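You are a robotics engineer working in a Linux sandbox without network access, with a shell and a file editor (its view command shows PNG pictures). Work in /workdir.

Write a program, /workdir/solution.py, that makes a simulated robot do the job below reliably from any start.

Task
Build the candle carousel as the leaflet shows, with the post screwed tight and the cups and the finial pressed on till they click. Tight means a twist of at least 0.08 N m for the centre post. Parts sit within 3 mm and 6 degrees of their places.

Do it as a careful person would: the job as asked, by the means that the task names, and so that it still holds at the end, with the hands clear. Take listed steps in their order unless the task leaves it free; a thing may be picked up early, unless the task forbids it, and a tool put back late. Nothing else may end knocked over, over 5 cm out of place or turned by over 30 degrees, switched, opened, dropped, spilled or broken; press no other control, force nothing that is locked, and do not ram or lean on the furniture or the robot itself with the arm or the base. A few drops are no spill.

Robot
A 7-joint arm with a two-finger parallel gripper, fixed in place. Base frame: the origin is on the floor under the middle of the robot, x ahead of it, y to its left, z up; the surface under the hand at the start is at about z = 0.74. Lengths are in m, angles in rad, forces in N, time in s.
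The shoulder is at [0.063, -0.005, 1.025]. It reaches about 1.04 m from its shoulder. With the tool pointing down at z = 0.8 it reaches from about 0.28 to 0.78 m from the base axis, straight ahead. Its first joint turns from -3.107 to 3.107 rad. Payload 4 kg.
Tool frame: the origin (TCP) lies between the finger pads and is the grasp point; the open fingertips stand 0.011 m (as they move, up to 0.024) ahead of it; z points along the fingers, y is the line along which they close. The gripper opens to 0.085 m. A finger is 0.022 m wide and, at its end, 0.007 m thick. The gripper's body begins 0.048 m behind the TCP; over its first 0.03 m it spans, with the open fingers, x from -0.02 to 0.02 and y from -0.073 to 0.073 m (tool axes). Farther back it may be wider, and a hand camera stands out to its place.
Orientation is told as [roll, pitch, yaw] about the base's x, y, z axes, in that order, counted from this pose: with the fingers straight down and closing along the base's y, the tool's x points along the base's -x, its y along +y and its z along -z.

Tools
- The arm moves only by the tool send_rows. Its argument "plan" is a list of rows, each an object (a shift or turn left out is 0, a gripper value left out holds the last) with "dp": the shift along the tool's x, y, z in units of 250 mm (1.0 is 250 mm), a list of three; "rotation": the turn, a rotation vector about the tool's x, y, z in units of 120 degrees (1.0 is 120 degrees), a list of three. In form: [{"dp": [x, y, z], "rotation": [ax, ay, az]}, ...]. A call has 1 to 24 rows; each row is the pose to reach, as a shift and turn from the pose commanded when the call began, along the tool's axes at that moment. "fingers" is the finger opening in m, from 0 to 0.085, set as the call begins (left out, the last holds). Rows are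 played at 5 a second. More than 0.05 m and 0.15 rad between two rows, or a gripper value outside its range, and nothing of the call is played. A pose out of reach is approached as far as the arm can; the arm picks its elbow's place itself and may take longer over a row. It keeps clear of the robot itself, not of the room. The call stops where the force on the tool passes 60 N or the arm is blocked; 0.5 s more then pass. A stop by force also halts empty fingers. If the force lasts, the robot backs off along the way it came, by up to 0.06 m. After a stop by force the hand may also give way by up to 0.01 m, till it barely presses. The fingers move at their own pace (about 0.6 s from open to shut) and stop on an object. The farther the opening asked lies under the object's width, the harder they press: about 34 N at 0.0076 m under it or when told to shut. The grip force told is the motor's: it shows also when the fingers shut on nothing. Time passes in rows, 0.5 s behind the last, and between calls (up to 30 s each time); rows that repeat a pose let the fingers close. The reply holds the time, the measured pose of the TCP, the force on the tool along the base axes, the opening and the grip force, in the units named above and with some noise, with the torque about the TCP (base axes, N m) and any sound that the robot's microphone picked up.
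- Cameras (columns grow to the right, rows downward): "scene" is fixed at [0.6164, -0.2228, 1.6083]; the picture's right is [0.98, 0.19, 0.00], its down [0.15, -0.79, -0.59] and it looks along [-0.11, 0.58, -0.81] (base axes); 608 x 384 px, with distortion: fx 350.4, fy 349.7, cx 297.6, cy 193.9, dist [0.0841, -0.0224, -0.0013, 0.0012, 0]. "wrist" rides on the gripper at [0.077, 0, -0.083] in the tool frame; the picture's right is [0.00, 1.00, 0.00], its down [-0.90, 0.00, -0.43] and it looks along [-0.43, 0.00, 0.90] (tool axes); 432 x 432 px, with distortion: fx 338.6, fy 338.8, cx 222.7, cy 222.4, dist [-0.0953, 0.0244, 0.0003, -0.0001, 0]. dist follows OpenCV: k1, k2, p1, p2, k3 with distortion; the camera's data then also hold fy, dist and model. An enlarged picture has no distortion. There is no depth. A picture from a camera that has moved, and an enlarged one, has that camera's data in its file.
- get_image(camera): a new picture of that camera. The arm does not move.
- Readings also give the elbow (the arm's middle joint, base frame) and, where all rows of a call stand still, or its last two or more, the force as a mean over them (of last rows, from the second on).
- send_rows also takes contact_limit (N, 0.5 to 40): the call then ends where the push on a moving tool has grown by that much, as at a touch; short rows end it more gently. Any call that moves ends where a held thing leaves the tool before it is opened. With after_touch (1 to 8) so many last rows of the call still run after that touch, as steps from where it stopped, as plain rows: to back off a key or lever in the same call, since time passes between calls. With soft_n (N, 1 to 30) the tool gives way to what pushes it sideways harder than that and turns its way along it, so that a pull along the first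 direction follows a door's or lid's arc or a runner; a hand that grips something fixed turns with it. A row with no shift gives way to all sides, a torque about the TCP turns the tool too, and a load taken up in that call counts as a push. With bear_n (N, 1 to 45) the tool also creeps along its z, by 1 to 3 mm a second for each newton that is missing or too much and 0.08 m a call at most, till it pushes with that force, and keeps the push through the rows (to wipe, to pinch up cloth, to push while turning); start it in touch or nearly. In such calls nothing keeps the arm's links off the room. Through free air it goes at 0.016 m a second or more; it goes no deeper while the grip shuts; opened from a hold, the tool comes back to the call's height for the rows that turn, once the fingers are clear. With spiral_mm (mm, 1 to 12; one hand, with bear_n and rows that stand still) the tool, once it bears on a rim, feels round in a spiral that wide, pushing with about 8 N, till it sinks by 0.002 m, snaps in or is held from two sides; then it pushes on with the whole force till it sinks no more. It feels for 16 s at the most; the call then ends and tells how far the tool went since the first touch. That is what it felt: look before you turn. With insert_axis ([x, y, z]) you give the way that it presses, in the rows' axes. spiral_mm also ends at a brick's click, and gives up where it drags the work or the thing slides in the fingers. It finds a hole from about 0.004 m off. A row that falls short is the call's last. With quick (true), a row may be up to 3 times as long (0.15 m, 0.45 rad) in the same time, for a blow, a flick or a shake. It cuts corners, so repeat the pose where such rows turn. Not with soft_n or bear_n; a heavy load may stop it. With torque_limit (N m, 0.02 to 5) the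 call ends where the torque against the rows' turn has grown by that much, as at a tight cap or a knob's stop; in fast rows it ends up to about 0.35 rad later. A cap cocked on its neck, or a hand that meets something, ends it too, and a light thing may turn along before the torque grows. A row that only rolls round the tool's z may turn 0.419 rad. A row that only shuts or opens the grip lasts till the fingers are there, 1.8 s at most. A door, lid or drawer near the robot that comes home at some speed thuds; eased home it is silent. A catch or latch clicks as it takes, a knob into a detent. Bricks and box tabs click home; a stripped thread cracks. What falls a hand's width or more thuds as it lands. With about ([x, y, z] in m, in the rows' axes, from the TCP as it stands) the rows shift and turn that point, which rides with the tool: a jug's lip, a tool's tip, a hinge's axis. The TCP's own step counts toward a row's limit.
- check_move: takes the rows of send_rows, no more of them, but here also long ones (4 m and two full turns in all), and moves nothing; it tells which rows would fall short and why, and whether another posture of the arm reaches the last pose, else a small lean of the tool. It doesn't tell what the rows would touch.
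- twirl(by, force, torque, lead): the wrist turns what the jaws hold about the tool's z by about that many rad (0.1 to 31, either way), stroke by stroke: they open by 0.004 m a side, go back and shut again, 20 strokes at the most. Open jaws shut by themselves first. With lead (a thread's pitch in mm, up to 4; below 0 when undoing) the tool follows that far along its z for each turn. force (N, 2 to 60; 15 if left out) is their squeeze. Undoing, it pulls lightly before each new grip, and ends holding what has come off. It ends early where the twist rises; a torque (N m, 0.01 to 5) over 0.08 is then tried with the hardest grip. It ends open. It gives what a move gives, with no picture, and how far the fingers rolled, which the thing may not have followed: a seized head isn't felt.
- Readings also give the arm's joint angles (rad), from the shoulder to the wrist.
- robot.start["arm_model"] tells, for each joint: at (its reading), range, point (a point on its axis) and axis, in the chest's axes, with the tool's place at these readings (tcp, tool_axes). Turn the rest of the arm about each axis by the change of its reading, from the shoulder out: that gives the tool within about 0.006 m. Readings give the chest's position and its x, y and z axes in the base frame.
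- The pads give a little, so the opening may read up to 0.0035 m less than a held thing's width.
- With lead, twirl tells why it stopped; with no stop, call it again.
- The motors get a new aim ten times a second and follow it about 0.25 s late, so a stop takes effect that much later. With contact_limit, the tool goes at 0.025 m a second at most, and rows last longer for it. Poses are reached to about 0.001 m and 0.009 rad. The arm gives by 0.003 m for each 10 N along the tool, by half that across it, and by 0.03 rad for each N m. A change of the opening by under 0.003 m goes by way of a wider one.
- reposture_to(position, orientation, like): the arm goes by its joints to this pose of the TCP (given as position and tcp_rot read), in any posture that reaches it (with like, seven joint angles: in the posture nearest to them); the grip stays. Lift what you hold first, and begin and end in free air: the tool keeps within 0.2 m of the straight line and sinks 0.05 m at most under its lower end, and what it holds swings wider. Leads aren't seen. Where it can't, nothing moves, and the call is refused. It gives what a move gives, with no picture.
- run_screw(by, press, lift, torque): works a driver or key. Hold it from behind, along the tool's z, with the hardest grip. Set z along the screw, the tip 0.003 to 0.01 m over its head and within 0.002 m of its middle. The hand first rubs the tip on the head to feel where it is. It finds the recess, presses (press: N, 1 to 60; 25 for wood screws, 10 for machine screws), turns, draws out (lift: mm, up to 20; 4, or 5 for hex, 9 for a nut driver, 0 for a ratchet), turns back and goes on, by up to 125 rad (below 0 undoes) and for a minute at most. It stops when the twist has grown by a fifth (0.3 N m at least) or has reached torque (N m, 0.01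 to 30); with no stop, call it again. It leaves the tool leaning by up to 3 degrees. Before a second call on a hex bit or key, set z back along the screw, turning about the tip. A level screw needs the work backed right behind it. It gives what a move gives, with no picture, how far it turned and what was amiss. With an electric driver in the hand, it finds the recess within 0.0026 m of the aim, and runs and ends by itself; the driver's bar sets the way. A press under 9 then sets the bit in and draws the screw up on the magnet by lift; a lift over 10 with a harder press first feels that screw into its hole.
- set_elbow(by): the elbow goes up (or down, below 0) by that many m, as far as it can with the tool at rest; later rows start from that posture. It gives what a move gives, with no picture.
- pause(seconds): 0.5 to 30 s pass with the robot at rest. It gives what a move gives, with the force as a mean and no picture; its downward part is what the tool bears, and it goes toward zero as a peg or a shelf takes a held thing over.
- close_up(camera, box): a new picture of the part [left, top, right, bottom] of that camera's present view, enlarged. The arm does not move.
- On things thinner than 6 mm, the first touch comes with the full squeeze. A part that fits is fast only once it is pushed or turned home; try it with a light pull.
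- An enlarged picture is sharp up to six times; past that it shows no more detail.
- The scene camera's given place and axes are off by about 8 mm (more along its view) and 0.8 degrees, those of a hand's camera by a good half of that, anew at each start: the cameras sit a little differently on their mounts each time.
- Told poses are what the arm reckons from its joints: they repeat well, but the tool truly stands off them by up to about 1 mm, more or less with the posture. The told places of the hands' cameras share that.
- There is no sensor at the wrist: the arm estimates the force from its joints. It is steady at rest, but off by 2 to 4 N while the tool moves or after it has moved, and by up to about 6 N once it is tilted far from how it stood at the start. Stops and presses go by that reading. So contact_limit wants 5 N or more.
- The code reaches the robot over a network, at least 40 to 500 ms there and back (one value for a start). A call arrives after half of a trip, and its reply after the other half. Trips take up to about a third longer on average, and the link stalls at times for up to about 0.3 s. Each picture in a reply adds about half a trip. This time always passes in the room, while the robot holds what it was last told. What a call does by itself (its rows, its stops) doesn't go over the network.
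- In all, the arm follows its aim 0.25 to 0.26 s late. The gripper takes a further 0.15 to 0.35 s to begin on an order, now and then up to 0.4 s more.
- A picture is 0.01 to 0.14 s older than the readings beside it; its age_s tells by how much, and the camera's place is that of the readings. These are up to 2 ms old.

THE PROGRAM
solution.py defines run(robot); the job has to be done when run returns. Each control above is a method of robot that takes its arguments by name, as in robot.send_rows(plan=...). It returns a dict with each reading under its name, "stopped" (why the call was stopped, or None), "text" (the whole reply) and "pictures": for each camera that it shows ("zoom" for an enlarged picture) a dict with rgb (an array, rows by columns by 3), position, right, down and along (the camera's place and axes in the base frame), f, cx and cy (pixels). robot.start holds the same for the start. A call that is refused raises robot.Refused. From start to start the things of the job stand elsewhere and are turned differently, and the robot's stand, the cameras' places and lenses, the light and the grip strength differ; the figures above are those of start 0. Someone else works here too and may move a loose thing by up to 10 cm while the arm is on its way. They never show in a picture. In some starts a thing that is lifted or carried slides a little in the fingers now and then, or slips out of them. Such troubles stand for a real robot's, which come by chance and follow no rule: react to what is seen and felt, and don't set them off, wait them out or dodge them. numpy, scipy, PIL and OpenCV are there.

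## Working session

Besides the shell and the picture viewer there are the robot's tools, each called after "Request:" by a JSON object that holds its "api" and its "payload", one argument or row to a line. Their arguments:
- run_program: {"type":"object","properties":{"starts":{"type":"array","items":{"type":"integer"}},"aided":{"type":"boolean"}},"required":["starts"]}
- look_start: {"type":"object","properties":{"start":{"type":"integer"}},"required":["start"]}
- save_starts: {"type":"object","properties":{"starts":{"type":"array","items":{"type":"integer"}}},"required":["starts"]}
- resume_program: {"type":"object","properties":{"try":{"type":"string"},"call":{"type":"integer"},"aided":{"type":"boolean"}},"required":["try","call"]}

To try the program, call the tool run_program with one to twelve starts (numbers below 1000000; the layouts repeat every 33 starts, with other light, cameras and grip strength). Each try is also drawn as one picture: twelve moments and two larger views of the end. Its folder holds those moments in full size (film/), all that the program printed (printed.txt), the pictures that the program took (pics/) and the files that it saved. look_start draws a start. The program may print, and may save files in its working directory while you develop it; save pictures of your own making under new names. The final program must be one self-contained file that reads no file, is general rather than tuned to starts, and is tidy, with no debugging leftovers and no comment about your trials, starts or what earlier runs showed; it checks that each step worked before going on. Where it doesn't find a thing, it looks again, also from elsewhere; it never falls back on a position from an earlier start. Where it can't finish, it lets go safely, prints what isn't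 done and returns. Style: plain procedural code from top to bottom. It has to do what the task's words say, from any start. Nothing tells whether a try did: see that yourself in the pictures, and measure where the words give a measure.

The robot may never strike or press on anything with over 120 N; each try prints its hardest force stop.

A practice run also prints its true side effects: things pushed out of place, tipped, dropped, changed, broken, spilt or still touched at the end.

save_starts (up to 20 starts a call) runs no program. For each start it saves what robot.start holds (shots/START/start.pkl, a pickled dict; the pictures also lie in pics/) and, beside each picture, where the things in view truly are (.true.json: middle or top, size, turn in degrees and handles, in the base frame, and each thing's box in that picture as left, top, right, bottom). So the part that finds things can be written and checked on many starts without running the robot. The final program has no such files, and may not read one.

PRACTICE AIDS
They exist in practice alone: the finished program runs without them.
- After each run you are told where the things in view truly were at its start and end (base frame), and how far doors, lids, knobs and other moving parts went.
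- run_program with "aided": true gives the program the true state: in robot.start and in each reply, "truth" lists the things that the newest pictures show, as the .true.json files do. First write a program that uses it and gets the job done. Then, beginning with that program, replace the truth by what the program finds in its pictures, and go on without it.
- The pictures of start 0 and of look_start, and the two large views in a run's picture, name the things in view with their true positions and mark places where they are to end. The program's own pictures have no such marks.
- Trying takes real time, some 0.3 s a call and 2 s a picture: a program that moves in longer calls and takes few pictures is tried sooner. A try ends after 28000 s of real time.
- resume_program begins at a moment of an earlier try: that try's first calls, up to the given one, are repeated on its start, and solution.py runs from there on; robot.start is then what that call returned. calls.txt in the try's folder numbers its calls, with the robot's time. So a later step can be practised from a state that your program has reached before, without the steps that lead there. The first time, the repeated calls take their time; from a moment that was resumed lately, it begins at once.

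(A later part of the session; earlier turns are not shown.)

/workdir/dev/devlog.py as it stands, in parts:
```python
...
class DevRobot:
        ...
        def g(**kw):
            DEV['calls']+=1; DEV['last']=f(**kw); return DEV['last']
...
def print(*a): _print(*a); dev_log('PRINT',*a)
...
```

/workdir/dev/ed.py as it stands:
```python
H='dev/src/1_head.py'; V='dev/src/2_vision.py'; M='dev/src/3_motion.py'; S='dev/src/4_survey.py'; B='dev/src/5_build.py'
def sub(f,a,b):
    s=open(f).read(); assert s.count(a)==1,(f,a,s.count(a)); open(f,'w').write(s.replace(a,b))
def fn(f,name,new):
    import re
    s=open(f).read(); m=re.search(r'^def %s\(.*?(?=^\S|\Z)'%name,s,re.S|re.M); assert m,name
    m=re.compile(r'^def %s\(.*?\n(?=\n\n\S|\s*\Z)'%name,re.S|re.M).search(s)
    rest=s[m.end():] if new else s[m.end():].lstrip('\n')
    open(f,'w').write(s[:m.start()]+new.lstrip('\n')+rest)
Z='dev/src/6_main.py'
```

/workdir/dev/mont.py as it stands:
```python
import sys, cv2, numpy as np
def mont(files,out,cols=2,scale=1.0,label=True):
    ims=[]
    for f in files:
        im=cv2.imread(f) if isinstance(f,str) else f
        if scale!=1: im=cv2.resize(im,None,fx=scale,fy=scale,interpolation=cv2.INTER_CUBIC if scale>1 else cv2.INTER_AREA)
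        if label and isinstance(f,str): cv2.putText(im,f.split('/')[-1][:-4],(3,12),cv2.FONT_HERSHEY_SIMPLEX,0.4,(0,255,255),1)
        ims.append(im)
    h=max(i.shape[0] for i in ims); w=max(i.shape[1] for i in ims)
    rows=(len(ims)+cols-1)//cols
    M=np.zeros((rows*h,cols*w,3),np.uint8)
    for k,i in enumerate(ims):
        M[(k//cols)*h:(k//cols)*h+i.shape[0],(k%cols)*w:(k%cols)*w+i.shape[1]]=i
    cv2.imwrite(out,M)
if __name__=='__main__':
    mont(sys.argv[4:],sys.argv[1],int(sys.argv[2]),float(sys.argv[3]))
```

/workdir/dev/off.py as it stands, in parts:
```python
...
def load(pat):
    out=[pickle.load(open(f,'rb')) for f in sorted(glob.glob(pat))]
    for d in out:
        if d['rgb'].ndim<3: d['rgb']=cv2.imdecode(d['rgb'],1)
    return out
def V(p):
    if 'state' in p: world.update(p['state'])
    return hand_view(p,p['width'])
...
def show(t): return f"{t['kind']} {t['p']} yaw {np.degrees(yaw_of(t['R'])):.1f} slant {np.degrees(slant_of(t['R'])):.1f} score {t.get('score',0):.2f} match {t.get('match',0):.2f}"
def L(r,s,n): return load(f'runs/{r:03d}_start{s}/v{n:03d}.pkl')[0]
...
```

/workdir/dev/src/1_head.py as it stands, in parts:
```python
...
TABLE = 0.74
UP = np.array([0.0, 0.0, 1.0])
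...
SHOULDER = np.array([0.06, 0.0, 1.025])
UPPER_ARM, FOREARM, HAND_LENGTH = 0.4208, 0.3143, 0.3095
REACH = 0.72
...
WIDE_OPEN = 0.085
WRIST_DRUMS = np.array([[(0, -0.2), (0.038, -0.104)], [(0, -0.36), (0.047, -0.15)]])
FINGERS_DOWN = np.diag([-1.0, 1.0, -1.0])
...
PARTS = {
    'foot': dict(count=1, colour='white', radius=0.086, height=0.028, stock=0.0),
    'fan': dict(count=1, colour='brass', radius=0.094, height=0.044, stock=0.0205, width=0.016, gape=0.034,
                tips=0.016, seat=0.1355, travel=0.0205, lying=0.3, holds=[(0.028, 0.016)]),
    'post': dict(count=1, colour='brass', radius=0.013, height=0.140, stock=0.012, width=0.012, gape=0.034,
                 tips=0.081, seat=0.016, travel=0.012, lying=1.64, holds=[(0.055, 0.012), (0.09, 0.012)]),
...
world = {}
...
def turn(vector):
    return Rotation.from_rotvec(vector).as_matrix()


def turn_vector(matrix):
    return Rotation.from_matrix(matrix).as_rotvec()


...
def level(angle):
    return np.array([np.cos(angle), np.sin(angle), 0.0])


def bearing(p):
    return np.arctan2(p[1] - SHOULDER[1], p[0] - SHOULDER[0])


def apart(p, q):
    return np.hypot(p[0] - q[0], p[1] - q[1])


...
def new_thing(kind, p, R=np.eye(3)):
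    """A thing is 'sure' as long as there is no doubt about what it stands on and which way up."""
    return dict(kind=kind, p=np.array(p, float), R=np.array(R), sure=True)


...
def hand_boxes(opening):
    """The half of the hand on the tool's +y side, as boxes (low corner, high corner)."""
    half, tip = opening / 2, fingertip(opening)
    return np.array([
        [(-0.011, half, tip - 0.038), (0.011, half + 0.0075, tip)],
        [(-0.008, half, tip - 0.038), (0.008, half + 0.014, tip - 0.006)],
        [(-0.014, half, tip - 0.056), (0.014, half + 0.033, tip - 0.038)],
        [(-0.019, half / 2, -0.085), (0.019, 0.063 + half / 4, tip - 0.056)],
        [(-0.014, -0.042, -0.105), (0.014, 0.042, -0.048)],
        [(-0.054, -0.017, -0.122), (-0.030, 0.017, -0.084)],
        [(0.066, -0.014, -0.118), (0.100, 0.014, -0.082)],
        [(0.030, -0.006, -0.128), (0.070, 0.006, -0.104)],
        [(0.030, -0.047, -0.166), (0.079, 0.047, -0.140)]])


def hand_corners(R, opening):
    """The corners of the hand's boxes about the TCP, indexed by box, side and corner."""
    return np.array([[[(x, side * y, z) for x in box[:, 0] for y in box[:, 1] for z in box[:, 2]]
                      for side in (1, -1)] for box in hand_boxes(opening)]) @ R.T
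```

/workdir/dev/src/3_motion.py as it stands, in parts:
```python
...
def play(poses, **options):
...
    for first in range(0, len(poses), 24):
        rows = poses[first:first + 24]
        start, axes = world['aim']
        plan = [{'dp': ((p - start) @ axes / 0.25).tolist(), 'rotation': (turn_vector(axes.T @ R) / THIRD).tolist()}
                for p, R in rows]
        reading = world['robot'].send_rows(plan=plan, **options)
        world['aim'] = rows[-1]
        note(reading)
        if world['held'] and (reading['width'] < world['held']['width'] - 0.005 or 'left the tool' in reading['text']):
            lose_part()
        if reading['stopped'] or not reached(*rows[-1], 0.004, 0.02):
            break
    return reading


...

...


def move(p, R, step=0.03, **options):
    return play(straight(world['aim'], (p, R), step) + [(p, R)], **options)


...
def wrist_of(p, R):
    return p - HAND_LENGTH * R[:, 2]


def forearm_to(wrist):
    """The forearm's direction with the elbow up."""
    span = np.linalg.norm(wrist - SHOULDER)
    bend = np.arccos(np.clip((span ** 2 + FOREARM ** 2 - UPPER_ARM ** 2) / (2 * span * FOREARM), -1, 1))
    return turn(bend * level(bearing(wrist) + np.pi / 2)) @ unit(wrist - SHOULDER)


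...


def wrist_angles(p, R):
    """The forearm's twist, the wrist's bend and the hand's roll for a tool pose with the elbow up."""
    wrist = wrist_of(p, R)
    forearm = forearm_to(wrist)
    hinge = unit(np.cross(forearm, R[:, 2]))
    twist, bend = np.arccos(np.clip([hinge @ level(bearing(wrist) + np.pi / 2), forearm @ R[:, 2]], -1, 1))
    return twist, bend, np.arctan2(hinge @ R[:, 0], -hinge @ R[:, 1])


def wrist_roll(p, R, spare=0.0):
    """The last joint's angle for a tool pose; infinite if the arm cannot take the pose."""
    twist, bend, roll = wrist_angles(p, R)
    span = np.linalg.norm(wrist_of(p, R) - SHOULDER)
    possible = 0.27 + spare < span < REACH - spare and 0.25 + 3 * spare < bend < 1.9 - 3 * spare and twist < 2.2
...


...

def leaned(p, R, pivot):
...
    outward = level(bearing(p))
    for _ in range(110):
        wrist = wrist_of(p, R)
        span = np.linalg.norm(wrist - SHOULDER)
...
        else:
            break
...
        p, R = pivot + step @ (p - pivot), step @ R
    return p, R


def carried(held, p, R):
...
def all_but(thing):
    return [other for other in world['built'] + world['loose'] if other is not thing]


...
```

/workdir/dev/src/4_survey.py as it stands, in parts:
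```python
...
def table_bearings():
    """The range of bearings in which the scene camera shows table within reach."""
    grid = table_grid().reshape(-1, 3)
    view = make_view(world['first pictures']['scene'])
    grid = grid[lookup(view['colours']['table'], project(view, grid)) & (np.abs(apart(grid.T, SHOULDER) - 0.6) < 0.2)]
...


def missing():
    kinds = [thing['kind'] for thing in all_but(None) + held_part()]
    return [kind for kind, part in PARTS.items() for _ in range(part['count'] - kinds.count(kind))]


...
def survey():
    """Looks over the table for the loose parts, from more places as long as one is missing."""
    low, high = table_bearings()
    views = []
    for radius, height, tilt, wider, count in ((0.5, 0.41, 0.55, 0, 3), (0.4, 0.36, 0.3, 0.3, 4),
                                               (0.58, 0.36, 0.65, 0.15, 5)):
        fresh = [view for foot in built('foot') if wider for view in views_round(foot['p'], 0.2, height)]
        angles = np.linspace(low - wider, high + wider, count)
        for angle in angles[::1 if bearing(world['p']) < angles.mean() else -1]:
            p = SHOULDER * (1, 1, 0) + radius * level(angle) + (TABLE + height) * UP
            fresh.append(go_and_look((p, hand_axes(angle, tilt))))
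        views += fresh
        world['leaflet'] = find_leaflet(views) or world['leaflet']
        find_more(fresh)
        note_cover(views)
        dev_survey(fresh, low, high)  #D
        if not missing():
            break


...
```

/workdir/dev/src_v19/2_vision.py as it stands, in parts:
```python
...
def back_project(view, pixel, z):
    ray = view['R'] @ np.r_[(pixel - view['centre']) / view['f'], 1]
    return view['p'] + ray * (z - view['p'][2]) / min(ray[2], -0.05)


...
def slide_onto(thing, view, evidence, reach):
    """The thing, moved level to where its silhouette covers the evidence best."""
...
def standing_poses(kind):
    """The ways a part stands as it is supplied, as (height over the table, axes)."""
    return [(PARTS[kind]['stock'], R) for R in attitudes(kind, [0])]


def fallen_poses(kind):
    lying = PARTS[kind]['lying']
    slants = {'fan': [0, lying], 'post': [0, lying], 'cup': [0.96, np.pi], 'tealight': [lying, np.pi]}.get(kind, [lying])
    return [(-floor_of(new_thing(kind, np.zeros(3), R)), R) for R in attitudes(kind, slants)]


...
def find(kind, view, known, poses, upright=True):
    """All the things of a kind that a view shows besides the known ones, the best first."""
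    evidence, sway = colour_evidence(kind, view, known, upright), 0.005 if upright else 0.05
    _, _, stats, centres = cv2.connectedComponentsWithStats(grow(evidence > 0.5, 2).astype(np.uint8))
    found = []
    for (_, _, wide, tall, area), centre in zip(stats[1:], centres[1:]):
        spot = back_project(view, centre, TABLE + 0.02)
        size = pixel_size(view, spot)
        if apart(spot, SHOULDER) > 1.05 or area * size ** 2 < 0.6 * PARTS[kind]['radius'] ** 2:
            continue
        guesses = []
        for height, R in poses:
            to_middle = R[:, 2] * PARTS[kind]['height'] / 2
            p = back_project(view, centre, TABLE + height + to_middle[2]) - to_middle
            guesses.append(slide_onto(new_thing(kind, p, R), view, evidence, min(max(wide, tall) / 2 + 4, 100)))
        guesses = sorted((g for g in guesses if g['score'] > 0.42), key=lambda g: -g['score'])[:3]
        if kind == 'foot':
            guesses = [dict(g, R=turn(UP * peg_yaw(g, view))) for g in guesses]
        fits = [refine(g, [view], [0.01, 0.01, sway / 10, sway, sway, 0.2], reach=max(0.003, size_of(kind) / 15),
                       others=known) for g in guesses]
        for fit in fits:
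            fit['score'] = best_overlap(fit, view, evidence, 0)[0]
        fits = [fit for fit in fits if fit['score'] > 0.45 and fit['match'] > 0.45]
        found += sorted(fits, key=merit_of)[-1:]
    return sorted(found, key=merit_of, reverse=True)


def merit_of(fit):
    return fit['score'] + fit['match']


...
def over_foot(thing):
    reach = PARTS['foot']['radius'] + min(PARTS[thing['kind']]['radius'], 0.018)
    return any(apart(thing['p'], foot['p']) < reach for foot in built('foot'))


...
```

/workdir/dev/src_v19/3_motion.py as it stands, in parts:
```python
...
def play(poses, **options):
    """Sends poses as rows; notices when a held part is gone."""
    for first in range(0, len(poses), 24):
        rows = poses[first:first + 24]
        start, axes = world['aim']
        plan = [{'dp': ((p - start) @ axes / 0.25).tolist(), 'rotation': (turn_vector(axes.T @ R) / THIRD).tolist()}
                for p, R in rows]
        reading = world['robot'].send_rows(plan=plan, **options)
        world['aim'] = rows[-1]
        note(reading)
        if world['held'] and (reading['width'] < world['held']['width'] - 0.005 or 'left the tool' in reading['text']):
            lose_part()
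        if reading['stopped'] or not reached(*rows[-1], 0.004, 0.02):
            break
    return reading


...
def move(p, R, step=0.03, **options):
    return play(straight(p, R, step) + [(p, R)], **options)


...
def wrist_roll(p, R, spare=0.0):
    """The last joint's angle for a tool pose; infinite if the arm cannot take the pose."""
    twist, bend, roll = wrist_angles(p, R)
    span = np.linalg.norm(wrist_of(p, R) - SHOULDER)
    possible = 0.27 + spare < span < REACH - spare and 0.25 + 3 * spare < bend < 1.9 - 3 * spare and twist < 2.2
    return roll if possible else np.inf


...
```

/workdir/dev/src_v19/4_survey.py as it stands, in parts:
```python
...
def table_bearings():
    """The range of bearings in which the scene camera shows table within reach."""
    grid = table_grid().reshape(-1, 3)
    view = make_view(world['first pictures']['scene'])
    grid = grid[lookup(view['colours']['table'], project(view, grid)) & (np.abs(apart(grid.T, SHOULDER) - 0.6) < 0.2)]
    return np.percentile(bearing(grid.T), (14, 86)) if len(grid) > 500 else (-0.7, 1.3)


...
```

```bash
cd /workdir; diff -r dev/src dev/src_v19 && echo same; cat > tmp/e.py <<'E'
import sys; sys.path.insert(0,'dev')
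from ed import *
sub(H,"REACH = 0.72\n","REACH = 0.72\nMAST_HEAD = np.array([-0.055, 0.154, 1.43])\n")
sub(H,"""(0.079, 0.047, -0.140)]])




def hand_corners""","""(0.079, 0.047, -0.140)]])


def hand_corners""")
sub(M,'''    """Sends poses as rows; notices when a held part is gone."""
''','''    """Sends poses as rows, with more between them where need be; notices when a held part is gone."""
    poses = [row for a, b in zip([world['aim']] + poses, poses) for row in straight(a, b, 0.049)]
''')
fn(M,'straight','''
def straight(start, end, step):
    """The poses after the first on the straight way from one pose to another."""
    way, twist = end[0] - start[0], turn_vector(end[1] @ start[1].T)
    count = int(max(np.linalg.norm(way) / step, np.linalg.norm(twist) / 0.14)) + 1
    return [(start[0] + way * s, turn(twist * s) @ start[1]) for s in np.arange(1, count + 1) / count]
''')
sub(M,"play(straight(p, R, step) + [(p, R)], **options)","play(straight(world['aim'], (p, R), step) + [(p, R)], **options)")
sub(M,'''def wrist_angles(p, R):''','''def near_mast(wrist):
    """Whether the forearm comes too near the housing on top of the robot's mast."""
    offsets = wrist - np.linspace(0, FOREARM, 12)[:, None] * forearm_to(wrist) - MAST_HEAD
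    return np.linalg.norm(np.minimum(offsets, (np.inf, np.inf, 0)), axis=1).min() < 0.153


def wrist_angles(p, R):''')
sub(M,"    return roll if possible else np.inf","    return roll if possible and not near_mast(wrist_of(p, R)) else np.inf")
fn(M,'leaned','''
def leaned(p, R, pivot):
    """The pose, leaned about a pivot till it is within the arm's span and the wrist's bend, and clear of the mast."""
    outward = level(bearing(p))
    for _ in range(110):
        wrist = wrist_of(p, R)
        span = np.linalg.norm(wrist - SHOULDER)
        if span > REACH or forearm_to(wrist) @ R[:, 2] < np.cos(1.95):
            toward = -outward
        elif span < 0.265 or (wrist - SHOULDER) @ outward < 0.18:
            toward = outward
        elif near_mast(wrist):
            toward = level(0)
        else:
            break
        step = turn(0.01 * np.cross(UP, toward))
        p, R = pivot + step @ (p - pivot), step @ R
    return p, R
''')
sub(S,"    return np.percentile(bearing(grid.T), (14, 86)) if len(grid) > 500 else (-0.7, 1.3)","    return np.minimum(np.percentile(bearing(grid.T), (14, 86)), 1.28) if len(grid) > 500 else (-0.7, 1.28)")
E
python3 tmp/e.py; cat > tmp/t.py <<'E'
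exec(open('dev/off.py').read())
for f in sorted(glob.glob('shots/*/start.pkl')):
    s=pickle.load(open(f,'rb')); p=np.array(s['position'])+0.03*UP; q,R=leaned(p,FINGERS_DOWN,p)
    if R[2,2]>-0.99999: print(f,p,np.arccos(-R[2,2]),bearing(wrist_of(q,R)))
# map of lean needed
for z in (0.76,0.85,0.95,1.05,1.15):
    print('z',z)
    for r in (0.22,0.26,0.3,0.4,0.5,0.6,0.7):
        print(r,' '.join(f"{np.arccos(-leaned(p,FINGERS_DOWN,p)[1][2,2]):.2f}" for b in (-1.1,-0.8,-0.4,0,0.4,0.8,1.1,1.3,1.4,1.5,1.6,1.7) for p in [SHOULDER*(1,1,0)+r*level(b)+z*UP]))
E
python3 tmp/t.py
```

```text
same
shots/16/start.pkl [0.1784 0.4237 1.0715] 0.010000000000001442 1.2915416216257738
shots/48/start.pkl [0.0943 0.364  1.111 ] 0.23000000000000126 1.2903161348206447
shots/9/start.pkl [0.1023 0.448  1.0598] 0.24000000000000116 1.3177062511941542
z 0.76
0.22 0.14 0.14 0.14 0.14 0.14 0.14 0.14 0.14 0.14 0.14 0.15 0.19
0.26 0.01 0.01 0.01 0.01 0.01 0.01 0.01 0.01 0.01 0.01 0.07 0.15
0.3 0.00 0.00 0.00 0.00 0.00 0.00 0.00 0.00 0.00 0.00 0.05 0.14
0.4 0.00 0.00 0.00 0.00 0.00 0.00 0.00 0.00 0.00 0.00 0.00 0.00
0.5 0.00 0.00 0.00 0.00 0.00 0.00 0.00 0.00 0.00 0.00 0.00 0.00
0.6 0.00 0.00 0.00 0.00 0.00 0.00 0.00 0.00 0.00 0.00 0.00 0.00
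0.7 0.00 0.00 0.00 0.00 0.00 0.00 0.00 0.00 0.00 0.00 0.00 0.00
z 0.85
0.22 0.03 0.03 0.03 0.03 0.03 0.03 0.03 0.03 0.08 0.16 0.23 0.32
0.26 0.00 0.00 0.00 0.00 0.00 0.00 0.00 0.01 0.10 0.19 0.27 0.35
0.3 0.00 0.00 0.00 0.00 0.00 0.00 0.00 0.01 0.10 0.20 0.29 0.37
0.4 0.00 0.00 0.00 0.00 0.00 0.00 0.00 0.00 0.00 0.10 0.21 0.33
0.5 0.00 0.00 0.00 0.00 0.00 0.00 0.00 0.00 0.00 0.00 0.00 0.06
0.6 0.00 0.00 0.00 0.00 0.00 0.00 0.00 0.00 0.00 0.00 0.00 0.00
0.7 0.00 0.00 0.00 0.00 0.00 0.00 0.00 0.00 0.00 0.00 0.00 0.00
z 0.95
0.22 0.00 0.00 0.00 0.00 0.00 0.00 0.00 0.00 0.00 0.00 0.03 0.10
0.26 0.00 0.00 0.00 0.00 0.00 0.00 0.00 0.00 0.01 0.10 0.18 0.26
0.3 0.00 0.00 0.00 0.00 0.00 0.00 0.00 0.00 0.09 0.19 0.29 0.39
0.4 0.00 0.00 0.00 0.00 0.00 0.00 0.00 0.01 0.13 0.25 0.38 0.50
0.5 0.00 0.00 0.00 0.00 0.00 0.00 0.00 0.00 0.00 0.04 0.19 0.35
0.6 0.00 0.00 0.00 0.00 0.00 0.00 0.00 0.00 0.00 0.00 0.00 0.00
0.7 0.07 0.07 0.07 0.07 0.07 0.07 0.07 0.07 0.07 0.07 0.07 0.07
z 1.05
0.22 0.24 0.18 0.12 0.00 0.00 0.00 0.00 0.00 0.04 0.12 0.19 0.25
0.26 0.03 0.02 0.00 0.00 0.00 0.00 0.00 0.00 0.07 0.16 0.25 0.32
0.3 0.00 0.00 0.00 0.00 0.00 0.00 0.00 0.00 0.11 0.21 0.30 0.40
0.4 0.00 0.00 0.00 0.00 0.00 0.00 0.00 0.01 0.15 0.29 0.43 0.57
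0.5 0.00 0.00 0.00 0.00 0.00 0.00 0.00 0.00 0.00 0.15 0.30 0.47
0.6 0.00 0.00 0.00 0.00 0.00 0.00 0.00 0.00 0.00 0.00 0.00 0.00
0.7 0.20 0.20 0.20 0.20 0.20 0.20 0.20 0.20 0.20 0.20 0.20 0.20
z 1.15
0.22 0.31 0.23 0.16 0.00 0.00 0.00 0.00 0.01 0.08 0.16 0.23 0.30
0.26 0.10 0.07 0.03 0.00 0.00 0.00 0.00 0.01 0.10 0.18 0.27 0.36
0.3 0.00 0.00 0.00 0.00 0.00 0.00 0.00 0.01 0.11 0.21 0.32 0.42
0.4 0.00 0.00 0.00 0.00 0.00 0.00 0.00 0.02 0.15 0.28 0.42 0.56
0.5 0.00 0.00 0.00 0.00 0.00 0.00 0.00 0.00 0.00 0.13 0.30 0.51
0.6 0.09 0.09 0.09 0.09 0.09 0.09 0.09 0.09 0.09 0.09 0.09 0.09
0.7 0.37 0.37 0.37 0.37 0.37 0.37 0.37 0.37 0.37 0.37 0.37 0.37
```

```bash
cd /workdir; grep -n -E "STEP|PRINT|examined|survey|seated|  +tealight" runs/024_start39/log.txt | cut -c1-190 | awk '/FORCED SLIP tealight/{f=1} f' | head -40
```

```text
282:[890 c276] PRINT FORCED SLIP tealight 4 7
283:[892 c277] PRINT Trying again: the tealight slipped out of the fingers
285:[899 c283]   v101 seated tealight [442.8  88.2 766.3] yaw 79.3 slant 1.4 sc 0.11 m 0.13 |T d [-12.3   6.4 -13.7] yaw -135.0 tilt 6 moved [ 2.46 -1.33  5.71] 1.4deg
286:[902 c285]   v102 seated tealight [443.8  87.7 767.4] yaw 79.3 slant 1.4 sc 0.20 m 0.29 |T d [-11.3   5.9 -12.6] yaw -135.0 tilt 6 moved [ 1.52 -0.73  4.62] 1.4deg
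287:[907 c287]   v103 seated tealight [446.7  86.9 770.6] yaw 79.4 slant 3.6 sc 0.46 m 0.24 |T d [-8.7  4.5 -9.4] yaw -135.0 tilt 6 moved [1.54 0.18 1.45] 3.6deg
288:[912 c289]   v104 seated tealight [444.7  86.2 769.9] yaw 79.3 slant 2.5 sc 0.39 m 0.16 |T d [-10.3   4.6 -10.1] yaw -135.0 tilt 6 moved [0.64 0.45 2.12] 2.5deg
289:[925 c295] survey -0.7854 0.8737 leaflet (array([0.72, 0.05, 0.74]), np.float64(0.0)) missing ['drop']
291:[925 c295]     tealight [637.7 207.1 740. ] yaw -0.0 slant 0.0 sc 0.91 m 1.00 |T d [ 0.7 -0.9 -0. ] yaw -148.0 tilt 0
292:[925 c295]     tealight [612.1  76.3 740. ] yaw -0.0 slant 0.0 sc 0.83 m 1.00 |T d [ 1.1 -1.7 -0. ] yaw 19.0 tilt 0
293:[925 c295]     tealight [812.9 458.3 758.9] yaw -5.0 slant 89.1 sc 0.60 m 0.62 |T d [184.9 250.5  10. ] yaw -148.0 tilt 0
297:[957 c309] survey -0.7854 0.8737 leaflet (array([0.72, 0.05, 0.74]), np.float64(0.0)) missing []
299:[957 c309]     tealight [637.7 207.1 740. ] yaw -0.0 slant 0.0 sc 0.91 m 1.00 |T d [ 0.7 -0.9 -0. ] yaw -148.0 tilt 0
300:[957 c309]     tealight [612.1  76.3 740. ] yaw -0.0 slant 0.0 sc 0.83 m 1.00 |T d [ 1.1 -1.7 -0. ] yaw 19.0 tilt 0
301:[957 c309]     tealight [812.9 458.3 758.9] yaw -5.0 slant 89.1 sc 0.60 m 0.62 |T d [184.9 250.5  10. ] yaw -148.0 tilt 0
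306:[957 c309] STEP tealight 0 cpu 106.0726 q [ 0.18 -0.1   1.19  1.76  0.12  1.11 -0.1 ]
307:[978 c316]   v115 examined tealight [823.1 425.8 800.6] yaw 5.5 slant 135.8 sc 0.14 m 0.35 |T d [180.5 220.6  45.1] yaw -148.0 tilt 0 moved [-28.08 -19.28 -41.72] 128.9deg
308:[978 c316]   v116 examined tealight [823.1 425.8 800.6] yaw 5.5 slant 135.8 sc 0.14 m 0.35 |T d [180.5 220.6  45.1] yaw -148.0 tilt 0 moved [-28.08 -19.28 -41.72] 128.9deg
309:[978 c316]   v117 examined tealight [823.1 425.8 800.6] yaw 5.5 slant 135.8 sc 0.14 m 0.35 |T d [180.5 220.6  45.1] yaw -148.0 tilt 0 moved [-28.08 -19.28 -41.72] 128.9deg
310:[978 c316] PRINT Trying again: the tealight is not where it was
312:[1013 c327] survey -0.7854 0.8737 leaflet (array([0.72, 0.05, 0.74]), np.float64(0.0)) missing ['drop']
314:[1013 c327]     tealight [638.3 207.1 740. ] yaw -0.0 slant 0.0 sc 0.90 m 1.00 |T d [ 1.3 -0.9 -0. ] yaw -148.0 tilt 0
315:[1013 c327]     tealight [611.9  76.4 740. ] yaw 0.0 slant 0.0 sc 0.80 m 1.00 |T d [ 0.9 -1.6 -0. ] yaw 19.0 tilt 0
316:[1013 c327]     tealight [790.6 377.8 758.6] yaw 3.0 slant 89.4 sc 0.57 m 0.52 |T d [162.6 169.3   9.7] yaw -148.0 tilt 0
323:[1046 c342] survey -0.7854 0.8737 leaflet (array([0.72, 0.05, 0.74]), np.float64(0.0)) missing []
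325:[1046 c342]     tealight [638.3 207.1 740. ] yaw -0.0 slant 0.0 sc 0.90 m 1.00 |T d [ 1.3 -0.9 -0. ] yaw -148.0 tilt 0
326:[1046 c342]     tealight [611.9  76.4 740. ] yaw 0.0 slant 0.0 sc 0.80 m 1.00 |T d [ 0.9 -1.6 -0. ] yaw 19.0 tilt 0
327:[1046 c342]     tealight [790.6 377.8 758.6] yaw 3.0 slant 89.4 sc 0.57 m 0.52 |T d [162.6 169.3   9.7] yaw -148.0 tilt 0
332:[1046 c342] STEP tealight 0 cpu 126.0353 q [ 0.15 -0.09  1.17  1.76  0.11  1.12 -0.09]
333:[1067 c349]   v130 examined tealight [790.6 377.8 758.6] yaw 3.0 slant 89.4 sc 0.00 m 0.00 |T d [162.6 169.3   9.7] yaw -148.0 tilt 0 moved [0. 0. 0.] 0.0deg
334:[1067 c349]   v131 examined tealight [790.6 377.8 758.6] yaw 3.0 slant 89.4 sc 0.00 m 0.00 |T d [162.6 169.3   9.7] yaw -148.0 tilt 0 moved [0. 0. 0.] 0.0deg
335:[1067 c349]   v132 examined tealight [790.6 377.8 758.6] yaw 3.0 slant 89.4 sc 0.00 m 0.00 |T d [162.6 169.3   9.7] yaw -148.0 tilt 0 moved [0. 0. 0.] 0.0deg
336:[1067 c349] PRINT Trying again: the tealight is not where it was
338:[1087 c360] survey -0.7854 0.8737 leaflet (array([0.72, 0.05, 0.74]), np.float64(0.0)) missing ['drop']
340:[1087 c360]     tealight [637.8 207.1 740. ] yaw 0.0 slant 0.0 sc 0.91 m 1.00 |T d [ 0.8 -0.9  0. ] yaw -148.0 tilt 0
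341:[1087 c360]     tealight [612.   76.4 740. ] yaw 0.0 slant 0.0 sc 0.80 m 1.00 |T d [ 1.  -1.6 -0. ] yaw 19.0 tilt 0
342:[1087 c360]     tealight [812.2 459.4 758.9] yaw -1.9 slant 89.8 sc 0.59 m 0.54 |T d [184.2 252.   10. ] yaw -148.0 tilt 0
349:[1120 c375] survey -0.7854 0.8737 leaflet (array([0.72, 0.05, 0.74]), np.float64(0.0)) missing []
351:[1120 c375]     tealight [637.8 207.1 740. ] yaw 0.0 slant 0.0 sc 0.91 m 1.00 |T d [ 0.8 -0.9  0. ] yaw -148.0 tilt 0
352:[1120 c375]     tealight [612.   76.4 740. ] yaw 0.0 slant 0.0 sc 0.80 m 1.00 |T d [ 1.  -1.6 -0. ] yaw 19.0 tilt 0
353:[1120 c375]     tealight [812.2 459.4 758.9] yaw -1.9 slant 89.8 sc 0.59 m 0.54 |T d [184.2 252.   10. ] yaw -148.0 tilt 0
```

```bash
cd /workdir; python3 dev/mont.py tmp/m.png 4 0.9 runs/024_start39/v10[0-9]_*.jpg runs/024_start39/v11[01]_*.jpg
```

```text
(no output)
```

View /workdir/tmp/m.png

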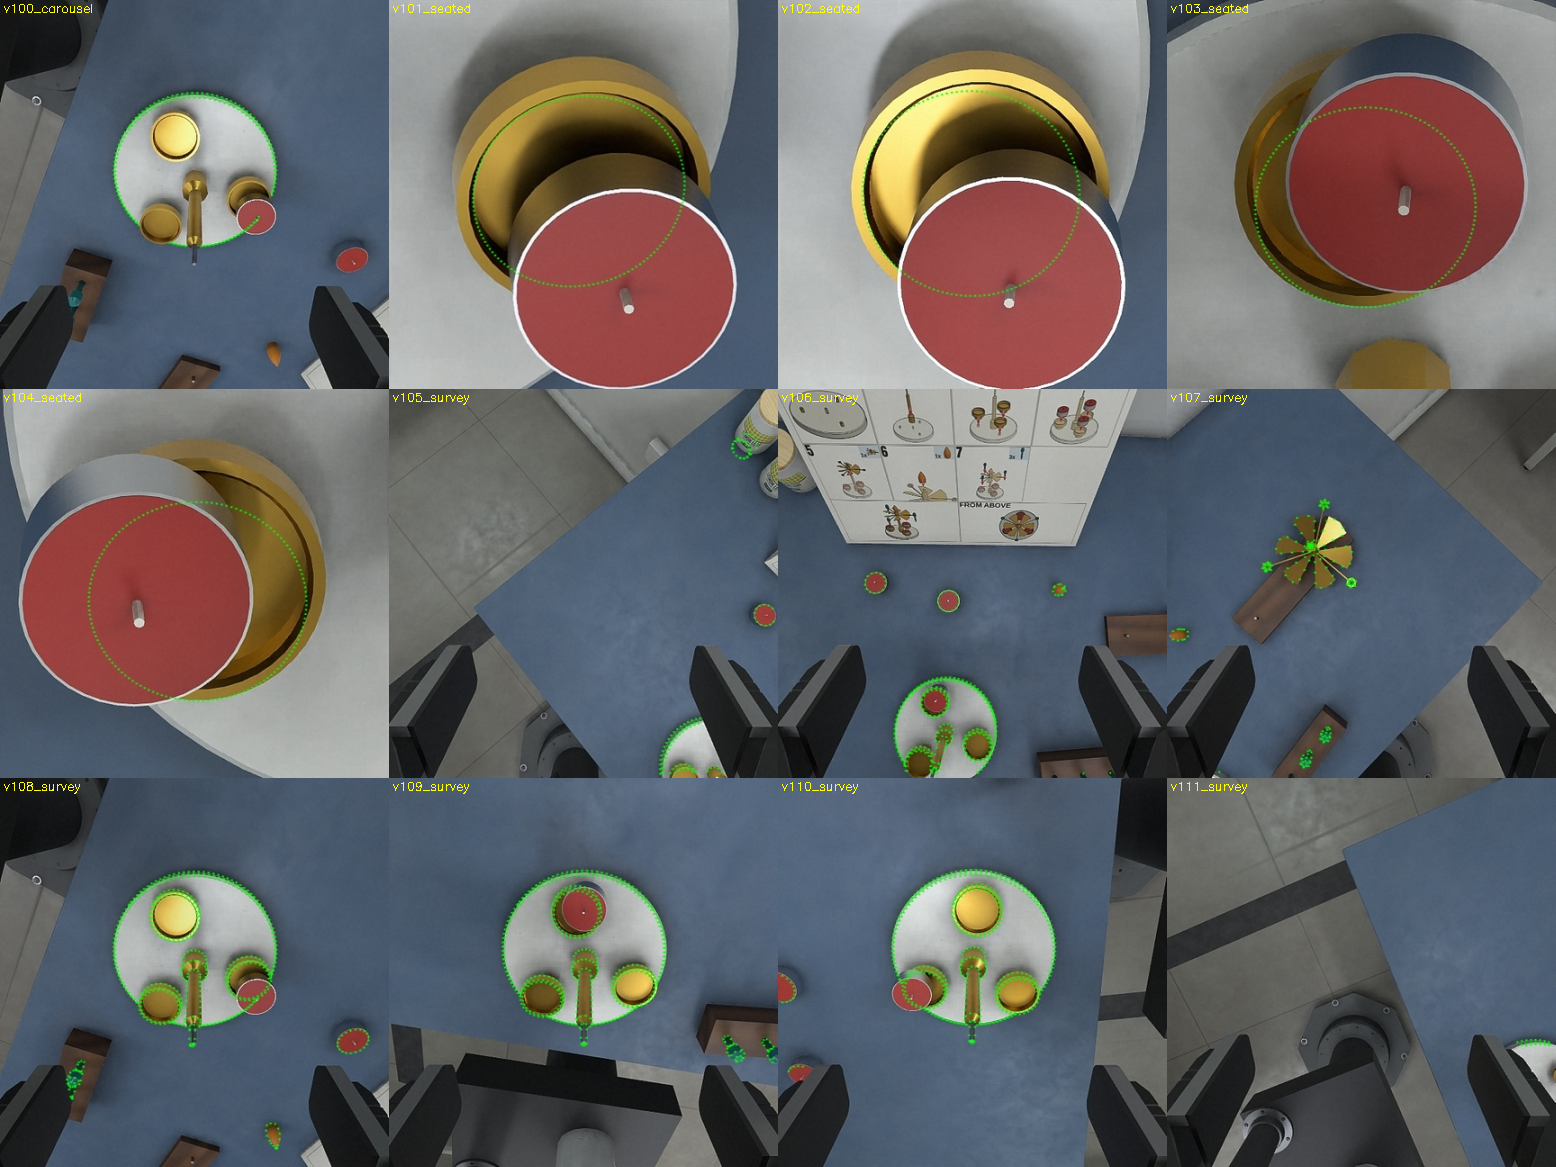

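```bash
cd /workdir; python3 - <<'E'
import re,glob,numpy as np
rows=[]
for f in glob.glob('runs/02[2-5]_*/log.txt'):
    for l in open(f):
        m=re.match(r'\[\d+ c\d+\]     (\w+) \[(.*?)\] yaw \S+ slant (\S+) sc (\S+) m (\S+)(?: \|T d \[(.*?)\] yaw \S+ tilt (\S+))?',l)
        if m:
            d=np.linalg.norm([float(x) for x in m[6].split()]) if m[6] else 999
            rows.append((m[1],float(m[3]),float(m[4]),float(m[5]),d,f[5:16]))
for kind in ('post','cup','tealight','fan','finial','drop','foot'):
    for fallen in (0,1):
        for ok in (1,0):
            v=sorted(round(r[2]+r[3],2) for r in rows if r[0]==kind and (r[1]>10)==fallen and (r[4]<40)==ok)
            if v: print(kind,'fallen' if fallen else 'standing','true' if ok else 'FALSE',len(v), v[:14] if ok else v[-14:])
E
```

```text
post standing true 53 [1.23, 1.4, 1.4, 1.41, 1.42, 1.44, 1.45, 1.46, 1.49, 1.49, 1.5, 1.5, 1.59, 1.59]
post standing FALSE 3 [1.07, 1.13, 1.4]
post fallen true 6 [1.32, 1.32, 1.45, 1.55, 1.57, 1.62]
cup standing true 217 [1.41, 1.41, 1.43, 1.43, 1.44, 1.44, 1.46, 1.46, 1.47, 1.48, 1.48, 1.52, 1.52, 1.53]
cup fallen true 16 [1.01, 1.06, 1.06, 1.28, 1.31, 1.31, 1.32, 1.66, 1.66, 1.76, 1.76, 1.81, 1.82, 1.82]
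tealight standing true 311 [1.63, 1.63, 1.64, 1.64, 1.67, 1.67, 1.68, 1.68, 1.74, 1.75, 1.75, 1.75, 1.75, 1.76]
tealight fallen true 12 [1.13, 1.15, 1.15, 1.22, 1.58, 1.62, 1.62, 1.64, 1.7, 1.77, 1.8, 1.97]
tealight fallen FALSE 13 [1.03, 1.03, 1.09, 1.09, 1.13, 1.13, 1.13, 1.13, 1.22, 1.22, 1.25, 1.25, 1.36]
fan standing true 134 [1.45, 1.46, 1.46, 1.52, 1.52, 1.53, 1.54, 1.55, 1.55, 1.56, 1.57, 1.57, 1.57, 1.58]
fan fallen true 1 [1.56]
fan fallen FALSE 1 [0.99]
finial standing true 160 [1.26, 1.29, 1.29, 1.29, 1.29, 1.3, 1.3, 1.3, 1.31, 1.32, 1.33, 1.33, 1.33, 1.34]
finial fallen true 1 [1.91]
drop standing true 489 [1.19, 1.19, 1.2, 1.21, 1.21, 1.3, 1.3, 1.3, 1.3, 1.31, 1.33, 1.34, 1.35, 1.35]
drop standing FALSE 11 [1.33, 1.36, 1.38, 1.39, 1.49, 1.52, 1.54, 1.59, 1.6, 1.65, 1.68]
drop fallen true 8 [1.31, 1.36, 1.43, 1.45, 1.49, 1.49, 1.5, 1.66]
drop fallen FALSE 1 [1.41]
foot standing true 36 [1.19, 1.19, 1.35, 1.35, 1.35, 1.37, 1.48, 1.54, 1.54, 1.72, 1.72, 1.73, 1.73, 1.79]
```

```bash
cd /workdir; cat > tmp/e.py <<'E'
import sys; sys.path.insert(0,'dev')
from ed import *
sub(V,'''        guesses = []
        for height, R in poses:
            to_middle = R[:, 2] * PARTS[kind]['height'] / 2
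            p = back_project(view, centre, TABLE + height + to_middle[2]) - to_middle
            guesses.append(slide_onto(new_thing(kind, p, R), view, evidence, min(max(wide, tall) / 2 + 4, 100)))
        guesses = sorted((g for g in guesses if g['score'] > 0.42), key=lambda g: -g['score'])[:3]
''','''        guesses = []
        for floor in (0, 0.016, 0.04) if over_foot(new_thing(kind, spot)) else (0,):
            slid = []
            for height, R in poses:
                to_middle = R[:, 2] * PARTS[kind]['height'] / 2
                p = back_project(view, centre, TABLE + floor + height + to_middle[2]) - to_middle
                slid.append(slide_onto(new_thing(kind, p, R), view, evidence, min(max(wide, tall) / 2 + 4, 100)))
            guesses += sorted((g for g in slid if g['score'] > 0.42), key=lambda g: -g['score'])[:3]
''')
fn(V,'find_more','''
def find_more(views, least):
    """Adds the missing parts that the views show to the loose ones: as supplied, or else if they fit well enough."""
    for kind in missing():
        known = all_but(None)
        taken = [other['p'] for other in known if other['kind'] == kind] + world['empty spots']
        fits = []
        for upright in (True, False) if world['built'] else (True,):
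            poses = standing_poses(kind) if upright else fallen_poses(kind)
            fits += [dict(fit, sure=upright and not over_foot(fit))
                     for view in views for fit in find(kind, view, known, poses, upright)
                     if all(apart(fit['p'], spot) > 0.02 for spot in taken)]
            if fits and max(map(merit_of, fits)) > 1.4:
                break
        world['loose'] += sorted((fit for fit in fits if fit['sure'] or merit_of(fit) > least), key=merit_of)[-1:]
''')
sub(S,"        find_more(fresh)\n","        find_more(views, 0 if wider else 1.4)\n")
E
python3 tmp/e.py; cat > tmp/t.py <<'E'
exec(open('dev/off.py').read())
for ns in ((105,106,107),(108,109,110)):
    vs=[V(L(24,39,n)) for n in ns]; world['loose']=[]; t=time.time()
    find_more(vs,1.4); print(missing(),time.time()-t)
    for t in world['loose']: print(show(t),t['sure'])
E
python3 tmp/t.py; grep -E "examined|grip " runs/024_start33/log.txt | tail -8 | cut -c1-200;  grep -E "examined|grip " runs/024_start36/log.txt | tail -4 | cut -c1-200
```

```text
['drop'] 1.0688679218292236
fan [ 0.5792 -0.3902  0.7604] yaw 64.7 slant 0.0 score 0.73 match 0.98 True
tealight [0.6377 0.2071 0.74  ] yaw -0.0 slant 0.0 score 0.91 match 1.00 True
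tealight [0.6121 0.0763 0.74  ] yaw -0.0 slant 0.0 score 0.83 match 1.00 True
tealight [0.4554 0.0815 0.78  ] yaw 0.0 slant 0.0 score 0.71 match 1.00 False
drop [ 0.343  -0.1565  0.746 ] yaw 0.0 slant 0.0 score 0.65 match 0.95 True
drop [ 0.348  -0.2022  0.746 ] yaw -0.0 slant 0.0 score 0.67 match 0.90 True
finial [ 0.6416 -0.1192  0.74  ] yaw 0.0 slant 0.0 score 0.68 match 1.00 True
['fan', 'drop'] 0.810316801071167
tealight [0.6107 0.077  0.74  ] yaw -0.0 slant 0.0 score 0.94 match 1.00 True
tealight [0.4547 0.0822 0.78  ] yaw -0.0 slant 0.0 score 0.84 match 1.00 False
tealight [0.6359 0.2048 0.74  ] yaw -0.0 slant 0.0 score 0.58 match 1.00 True
drop [ 0.3382 -0.1104  0.746 ] yaw -0.0 slant 0.0 score 0.78 match 1.00 True
drop [ 0.344 -0.155  0.746] yaw -0.0 slant 0.0 score 0.61 match 1.00 True
finial [ 0.6413 -0.1172  0.74  ] yaw -0.0 slant 0.0 score 0.74 match 1.00 True
[1597 c741]   v285 examined drop [537.6 457.6 757.7] yaw 1.2 slant 84.7 sc 0.80 m 0.89 |T d [-0.   1.2 -1.4] yaw -67.0 tilt 84 moved [  5.22 -59.85 -11.69] 84.7deg
[1597 c741]   v286 examined drop [537.6 457.6 757.7] yaw 1.2 slant 84.7 sc 0.80 m 0.89 |T d [-0.   1.2 -1.4] yaw -67.0 tilt 84 moved [  5.22 -59.85 -11.69] 84.7deg
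[1597 c741]   v287 examined drop [537.6 457.6 757.7] yaw 1.2 slant 84.7 sc 0.80 m 0.89 |T d [-0.   1.2 -1.4] yaw -67.0 tilt 84 moved [  5.22 -59.85 -11.69] 84.7deg
[1597 c741]   grip -0.0961 roll -0.8333 tilt 0.3200 0.0144 True
[1636 c760]   v294 examined drop [537.4 457.6 757.7] yaw -7.1 slant 84.5 sc 0.80 m 0.88 |T d [-0.2  1.3 -1.3] yaw -67.0 tilt 84 moved [  5.38 -59.8  -11.7 ] 84.5deg
[1636 c760]   v295 examined drop [537.4 457.6 757.7] yaw -7.1 slant 84.5 sc 0.80 m 0.88 |T d [-0.2  1.3 -1.3] yaw -67.0 tilt 84 moved [  5.38 -59.8  -11.7 ] 84.5deg
[1636 c760]   v296 examined drop [537.4 457.6 757.7] yaw -7.1 slant 84.5 sc 0.80 m 0.88 |T d [-0.2  1.3 -1.3] yaw -67.0 tilt 84 moved [  5.38 -59.8  -11.7 ] 84.5deg
[1636 c760]   grip -0.0960 roll -0.8337 tilt 0.3200 0.0144 True
[1389 c595]   v241 examined finial [498.5 202.3 760.7] yaw -2.0 slant 35.4 sc 0.57 m 0.93 |T d [ 0.1 -0.9 -0.6] yaw 174.0 tilt 35 moved [  3.93   8.95 -20.7 ] 35.4deg
[1389 c595]   v242 examined finial [498.5 202.3 760.7] yaw -2.0 slant 35.4 sc 0.57 m 0.93 |T d [ 0.1 -0.9 -0.6] yaw 174.0 tilt 35 moved [  3.93   8.95 -20.7 ] 35.4deg
[1389 c595]   v243 examined finial [498.5 202.3 760.7] yaw -2.0 slant 35.4 sc 0.57 m 0.93 |T d [ 0.1 -0.9 -0.6] yaw 174.0 tilt 35 moved [  3.93   8.95 -20.7 ] 35.4deg
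[1389 c595]   grip -0.0897 roll -0.0350 tilt -0.5300 0.0196 True
```

```bash
cd /workdir; python3 dev/mont.py tmp/m.png 3 0.8 runs/024_start33/v20[0-2]_*.jpg runs/024_start36/v24[1-3]_*.jpg; grep -E "v20[0-2] " runs/024_start33/log.txt | cut -c1-150; python3 - <<'E'
exec(open('dev/off.py').read())
for a in ((24,33,203),(24,36,244)):
    V(L(*a)); 
    for t in world['built']+world['loose']: print(show(t), t['R'][:,2])
E
```

```text
[1148 c550]   v200 examined drop [569.9 565.  742.4] yaw -1.2 slant 84.6 sc 0.82 m 0.88 |T d [ 0.1  0.3 -0.6] yaw 52.0 tilt 84 moved [ 1.25  0.85 -0.1
[1148 c550]   v201 examined drop [569.9 565.  742.4] yaw -1.2 slant 84.6 sc 0.82 m 0.88 |T d [ 0.1  0.3 -0.6] yaw 52.0 tilt 84 moved [ 1.25  0.85 -0.1
foot [0.5522 0.4688 0.7405] yaw 19.0 slant 0.0 score 0.00 match 0.00 [0. 0. 1.]
post [0.5519 0.4684 0.7565] yaw 79.1 slant 0.0 score 0.00 match 0.00 [0. 0. 1.]
cup [0.6052 0.4872 0.7565] yaw 79.2 slant 0.0 score 0.00 match 0.00 [0. 0. 1.]
cup [0.5104 0.5051 0.7565] yaw 79.0 slant 0.0 score 0.00 match 0.00 [0. 0. 1.]
cup [0.5423 0.4138 0.7565] yaw 79.0 slant 0.0 score 0.00 match 0.00 [0. 0. 1.]
tealight [0.6052 0.4872 0.7725] yaw 79.0 slant 0.0 score 0.00 match 0.00 [0. 0. 1.]
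tealight [0.5104 0.5051 0.7725] yaw 79.0 slant 0.0 score 0.00 match 0.00 [0. 0. 1.]
tealight [0.5423 0.4138 0.7725] yaw 79.0 slant 0.0 score 0.00 match 0.00 [0. 0. 1.]
fan [0.5526 0.4692 0.8757] yaw 78.7 slant 0.4 score 0.00 match 0.00 [0.0061 0.0028 1.    ]
finial [0.5529 0.4693 0.912 ] yaw 79.0 slant 0.0 score 0.00 match 0.00 [0. 0. 1.]
drop [0.6361 0.3253 0.746 ] yaw 0.0 slant 0.0 score 0.75 match 0.90 [0.0001 0.0002 1.    ]
drop [0.6888 0.2487 0.746 ] yaw 0.0 slant 0.0 score 0.65 match 0.95 [-0.     -0.0002  1.    ]
drop [0.5699 0.565  0.7424] yaw -1.2 slant 84.6 score 0.82 match 0.88 [-0.8512  0.5163  0.0948]
foot [0.5182 0.2821 0.7406] yaw 43.4 slant 0.0 score 0.00 match 0.00 [0. 0. 1.]
post [0.5182 0.2823 0.7566] yaw 103.1 slant 0.0 score 0.00 match 0.00 [0. 0. 1.]
cup [0.5591 0.3205 0.7566] yaw 102.9 slant 0.0 score 0.00 match 0.00 [0. 0. 1.]
cup [0.4647 0.299  0.7566] yaw 103.0 slant 0.0 score 0.00 match 0.00 [0. 0. 1.]
cup [0.5306 0.228  0.7566] yaw 103.4 slant 0.0 score 0.00 match 0.00 [0. 0. 1.]
tealight [0.5591 0.3205 0.7726] yaw 103.4 slant 0.0 score 0.00 match 0.00 [0. 0. 1.]
tealight [0.4647 0.299  0.7726] yaw 103.4 slant 0.0 score 0.00 match 0.00 [0. 0. 1.]
tealight [0.5306 0.228  0.7726] yaw 103.4 slant 0.0 score 0.00 match 0.00 [0. 0. 1.]
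fan [0.5187 0.282  0.8757] yaw 103.5 slant 0.2 score 0.00 match 0.00 [0.0025 0.0033 1.    ]
drop [0.5741 0.0137 0.746 ] yaw -0.0 slant 0.0 score 0.70 match 0.94 [-0. -0.  1.]
drop [0.5404 0.0449 0.746 ] yaw -0.0 slant 0.0 score 0.72 match 0.89 [-0.      0.0001  1.    ]
drop [0.5066 0.0748 0.746 ] yaw -0.0 slant 0.0 score 0.61 match 0.85 [-0.0001  0.0002  1.    ]
finial [0.4985 0.2023 0.7607] yaw -2.0 slant 35.4 score 0.57 match 0.93 [0.5378 0.2135 0.8156]
```

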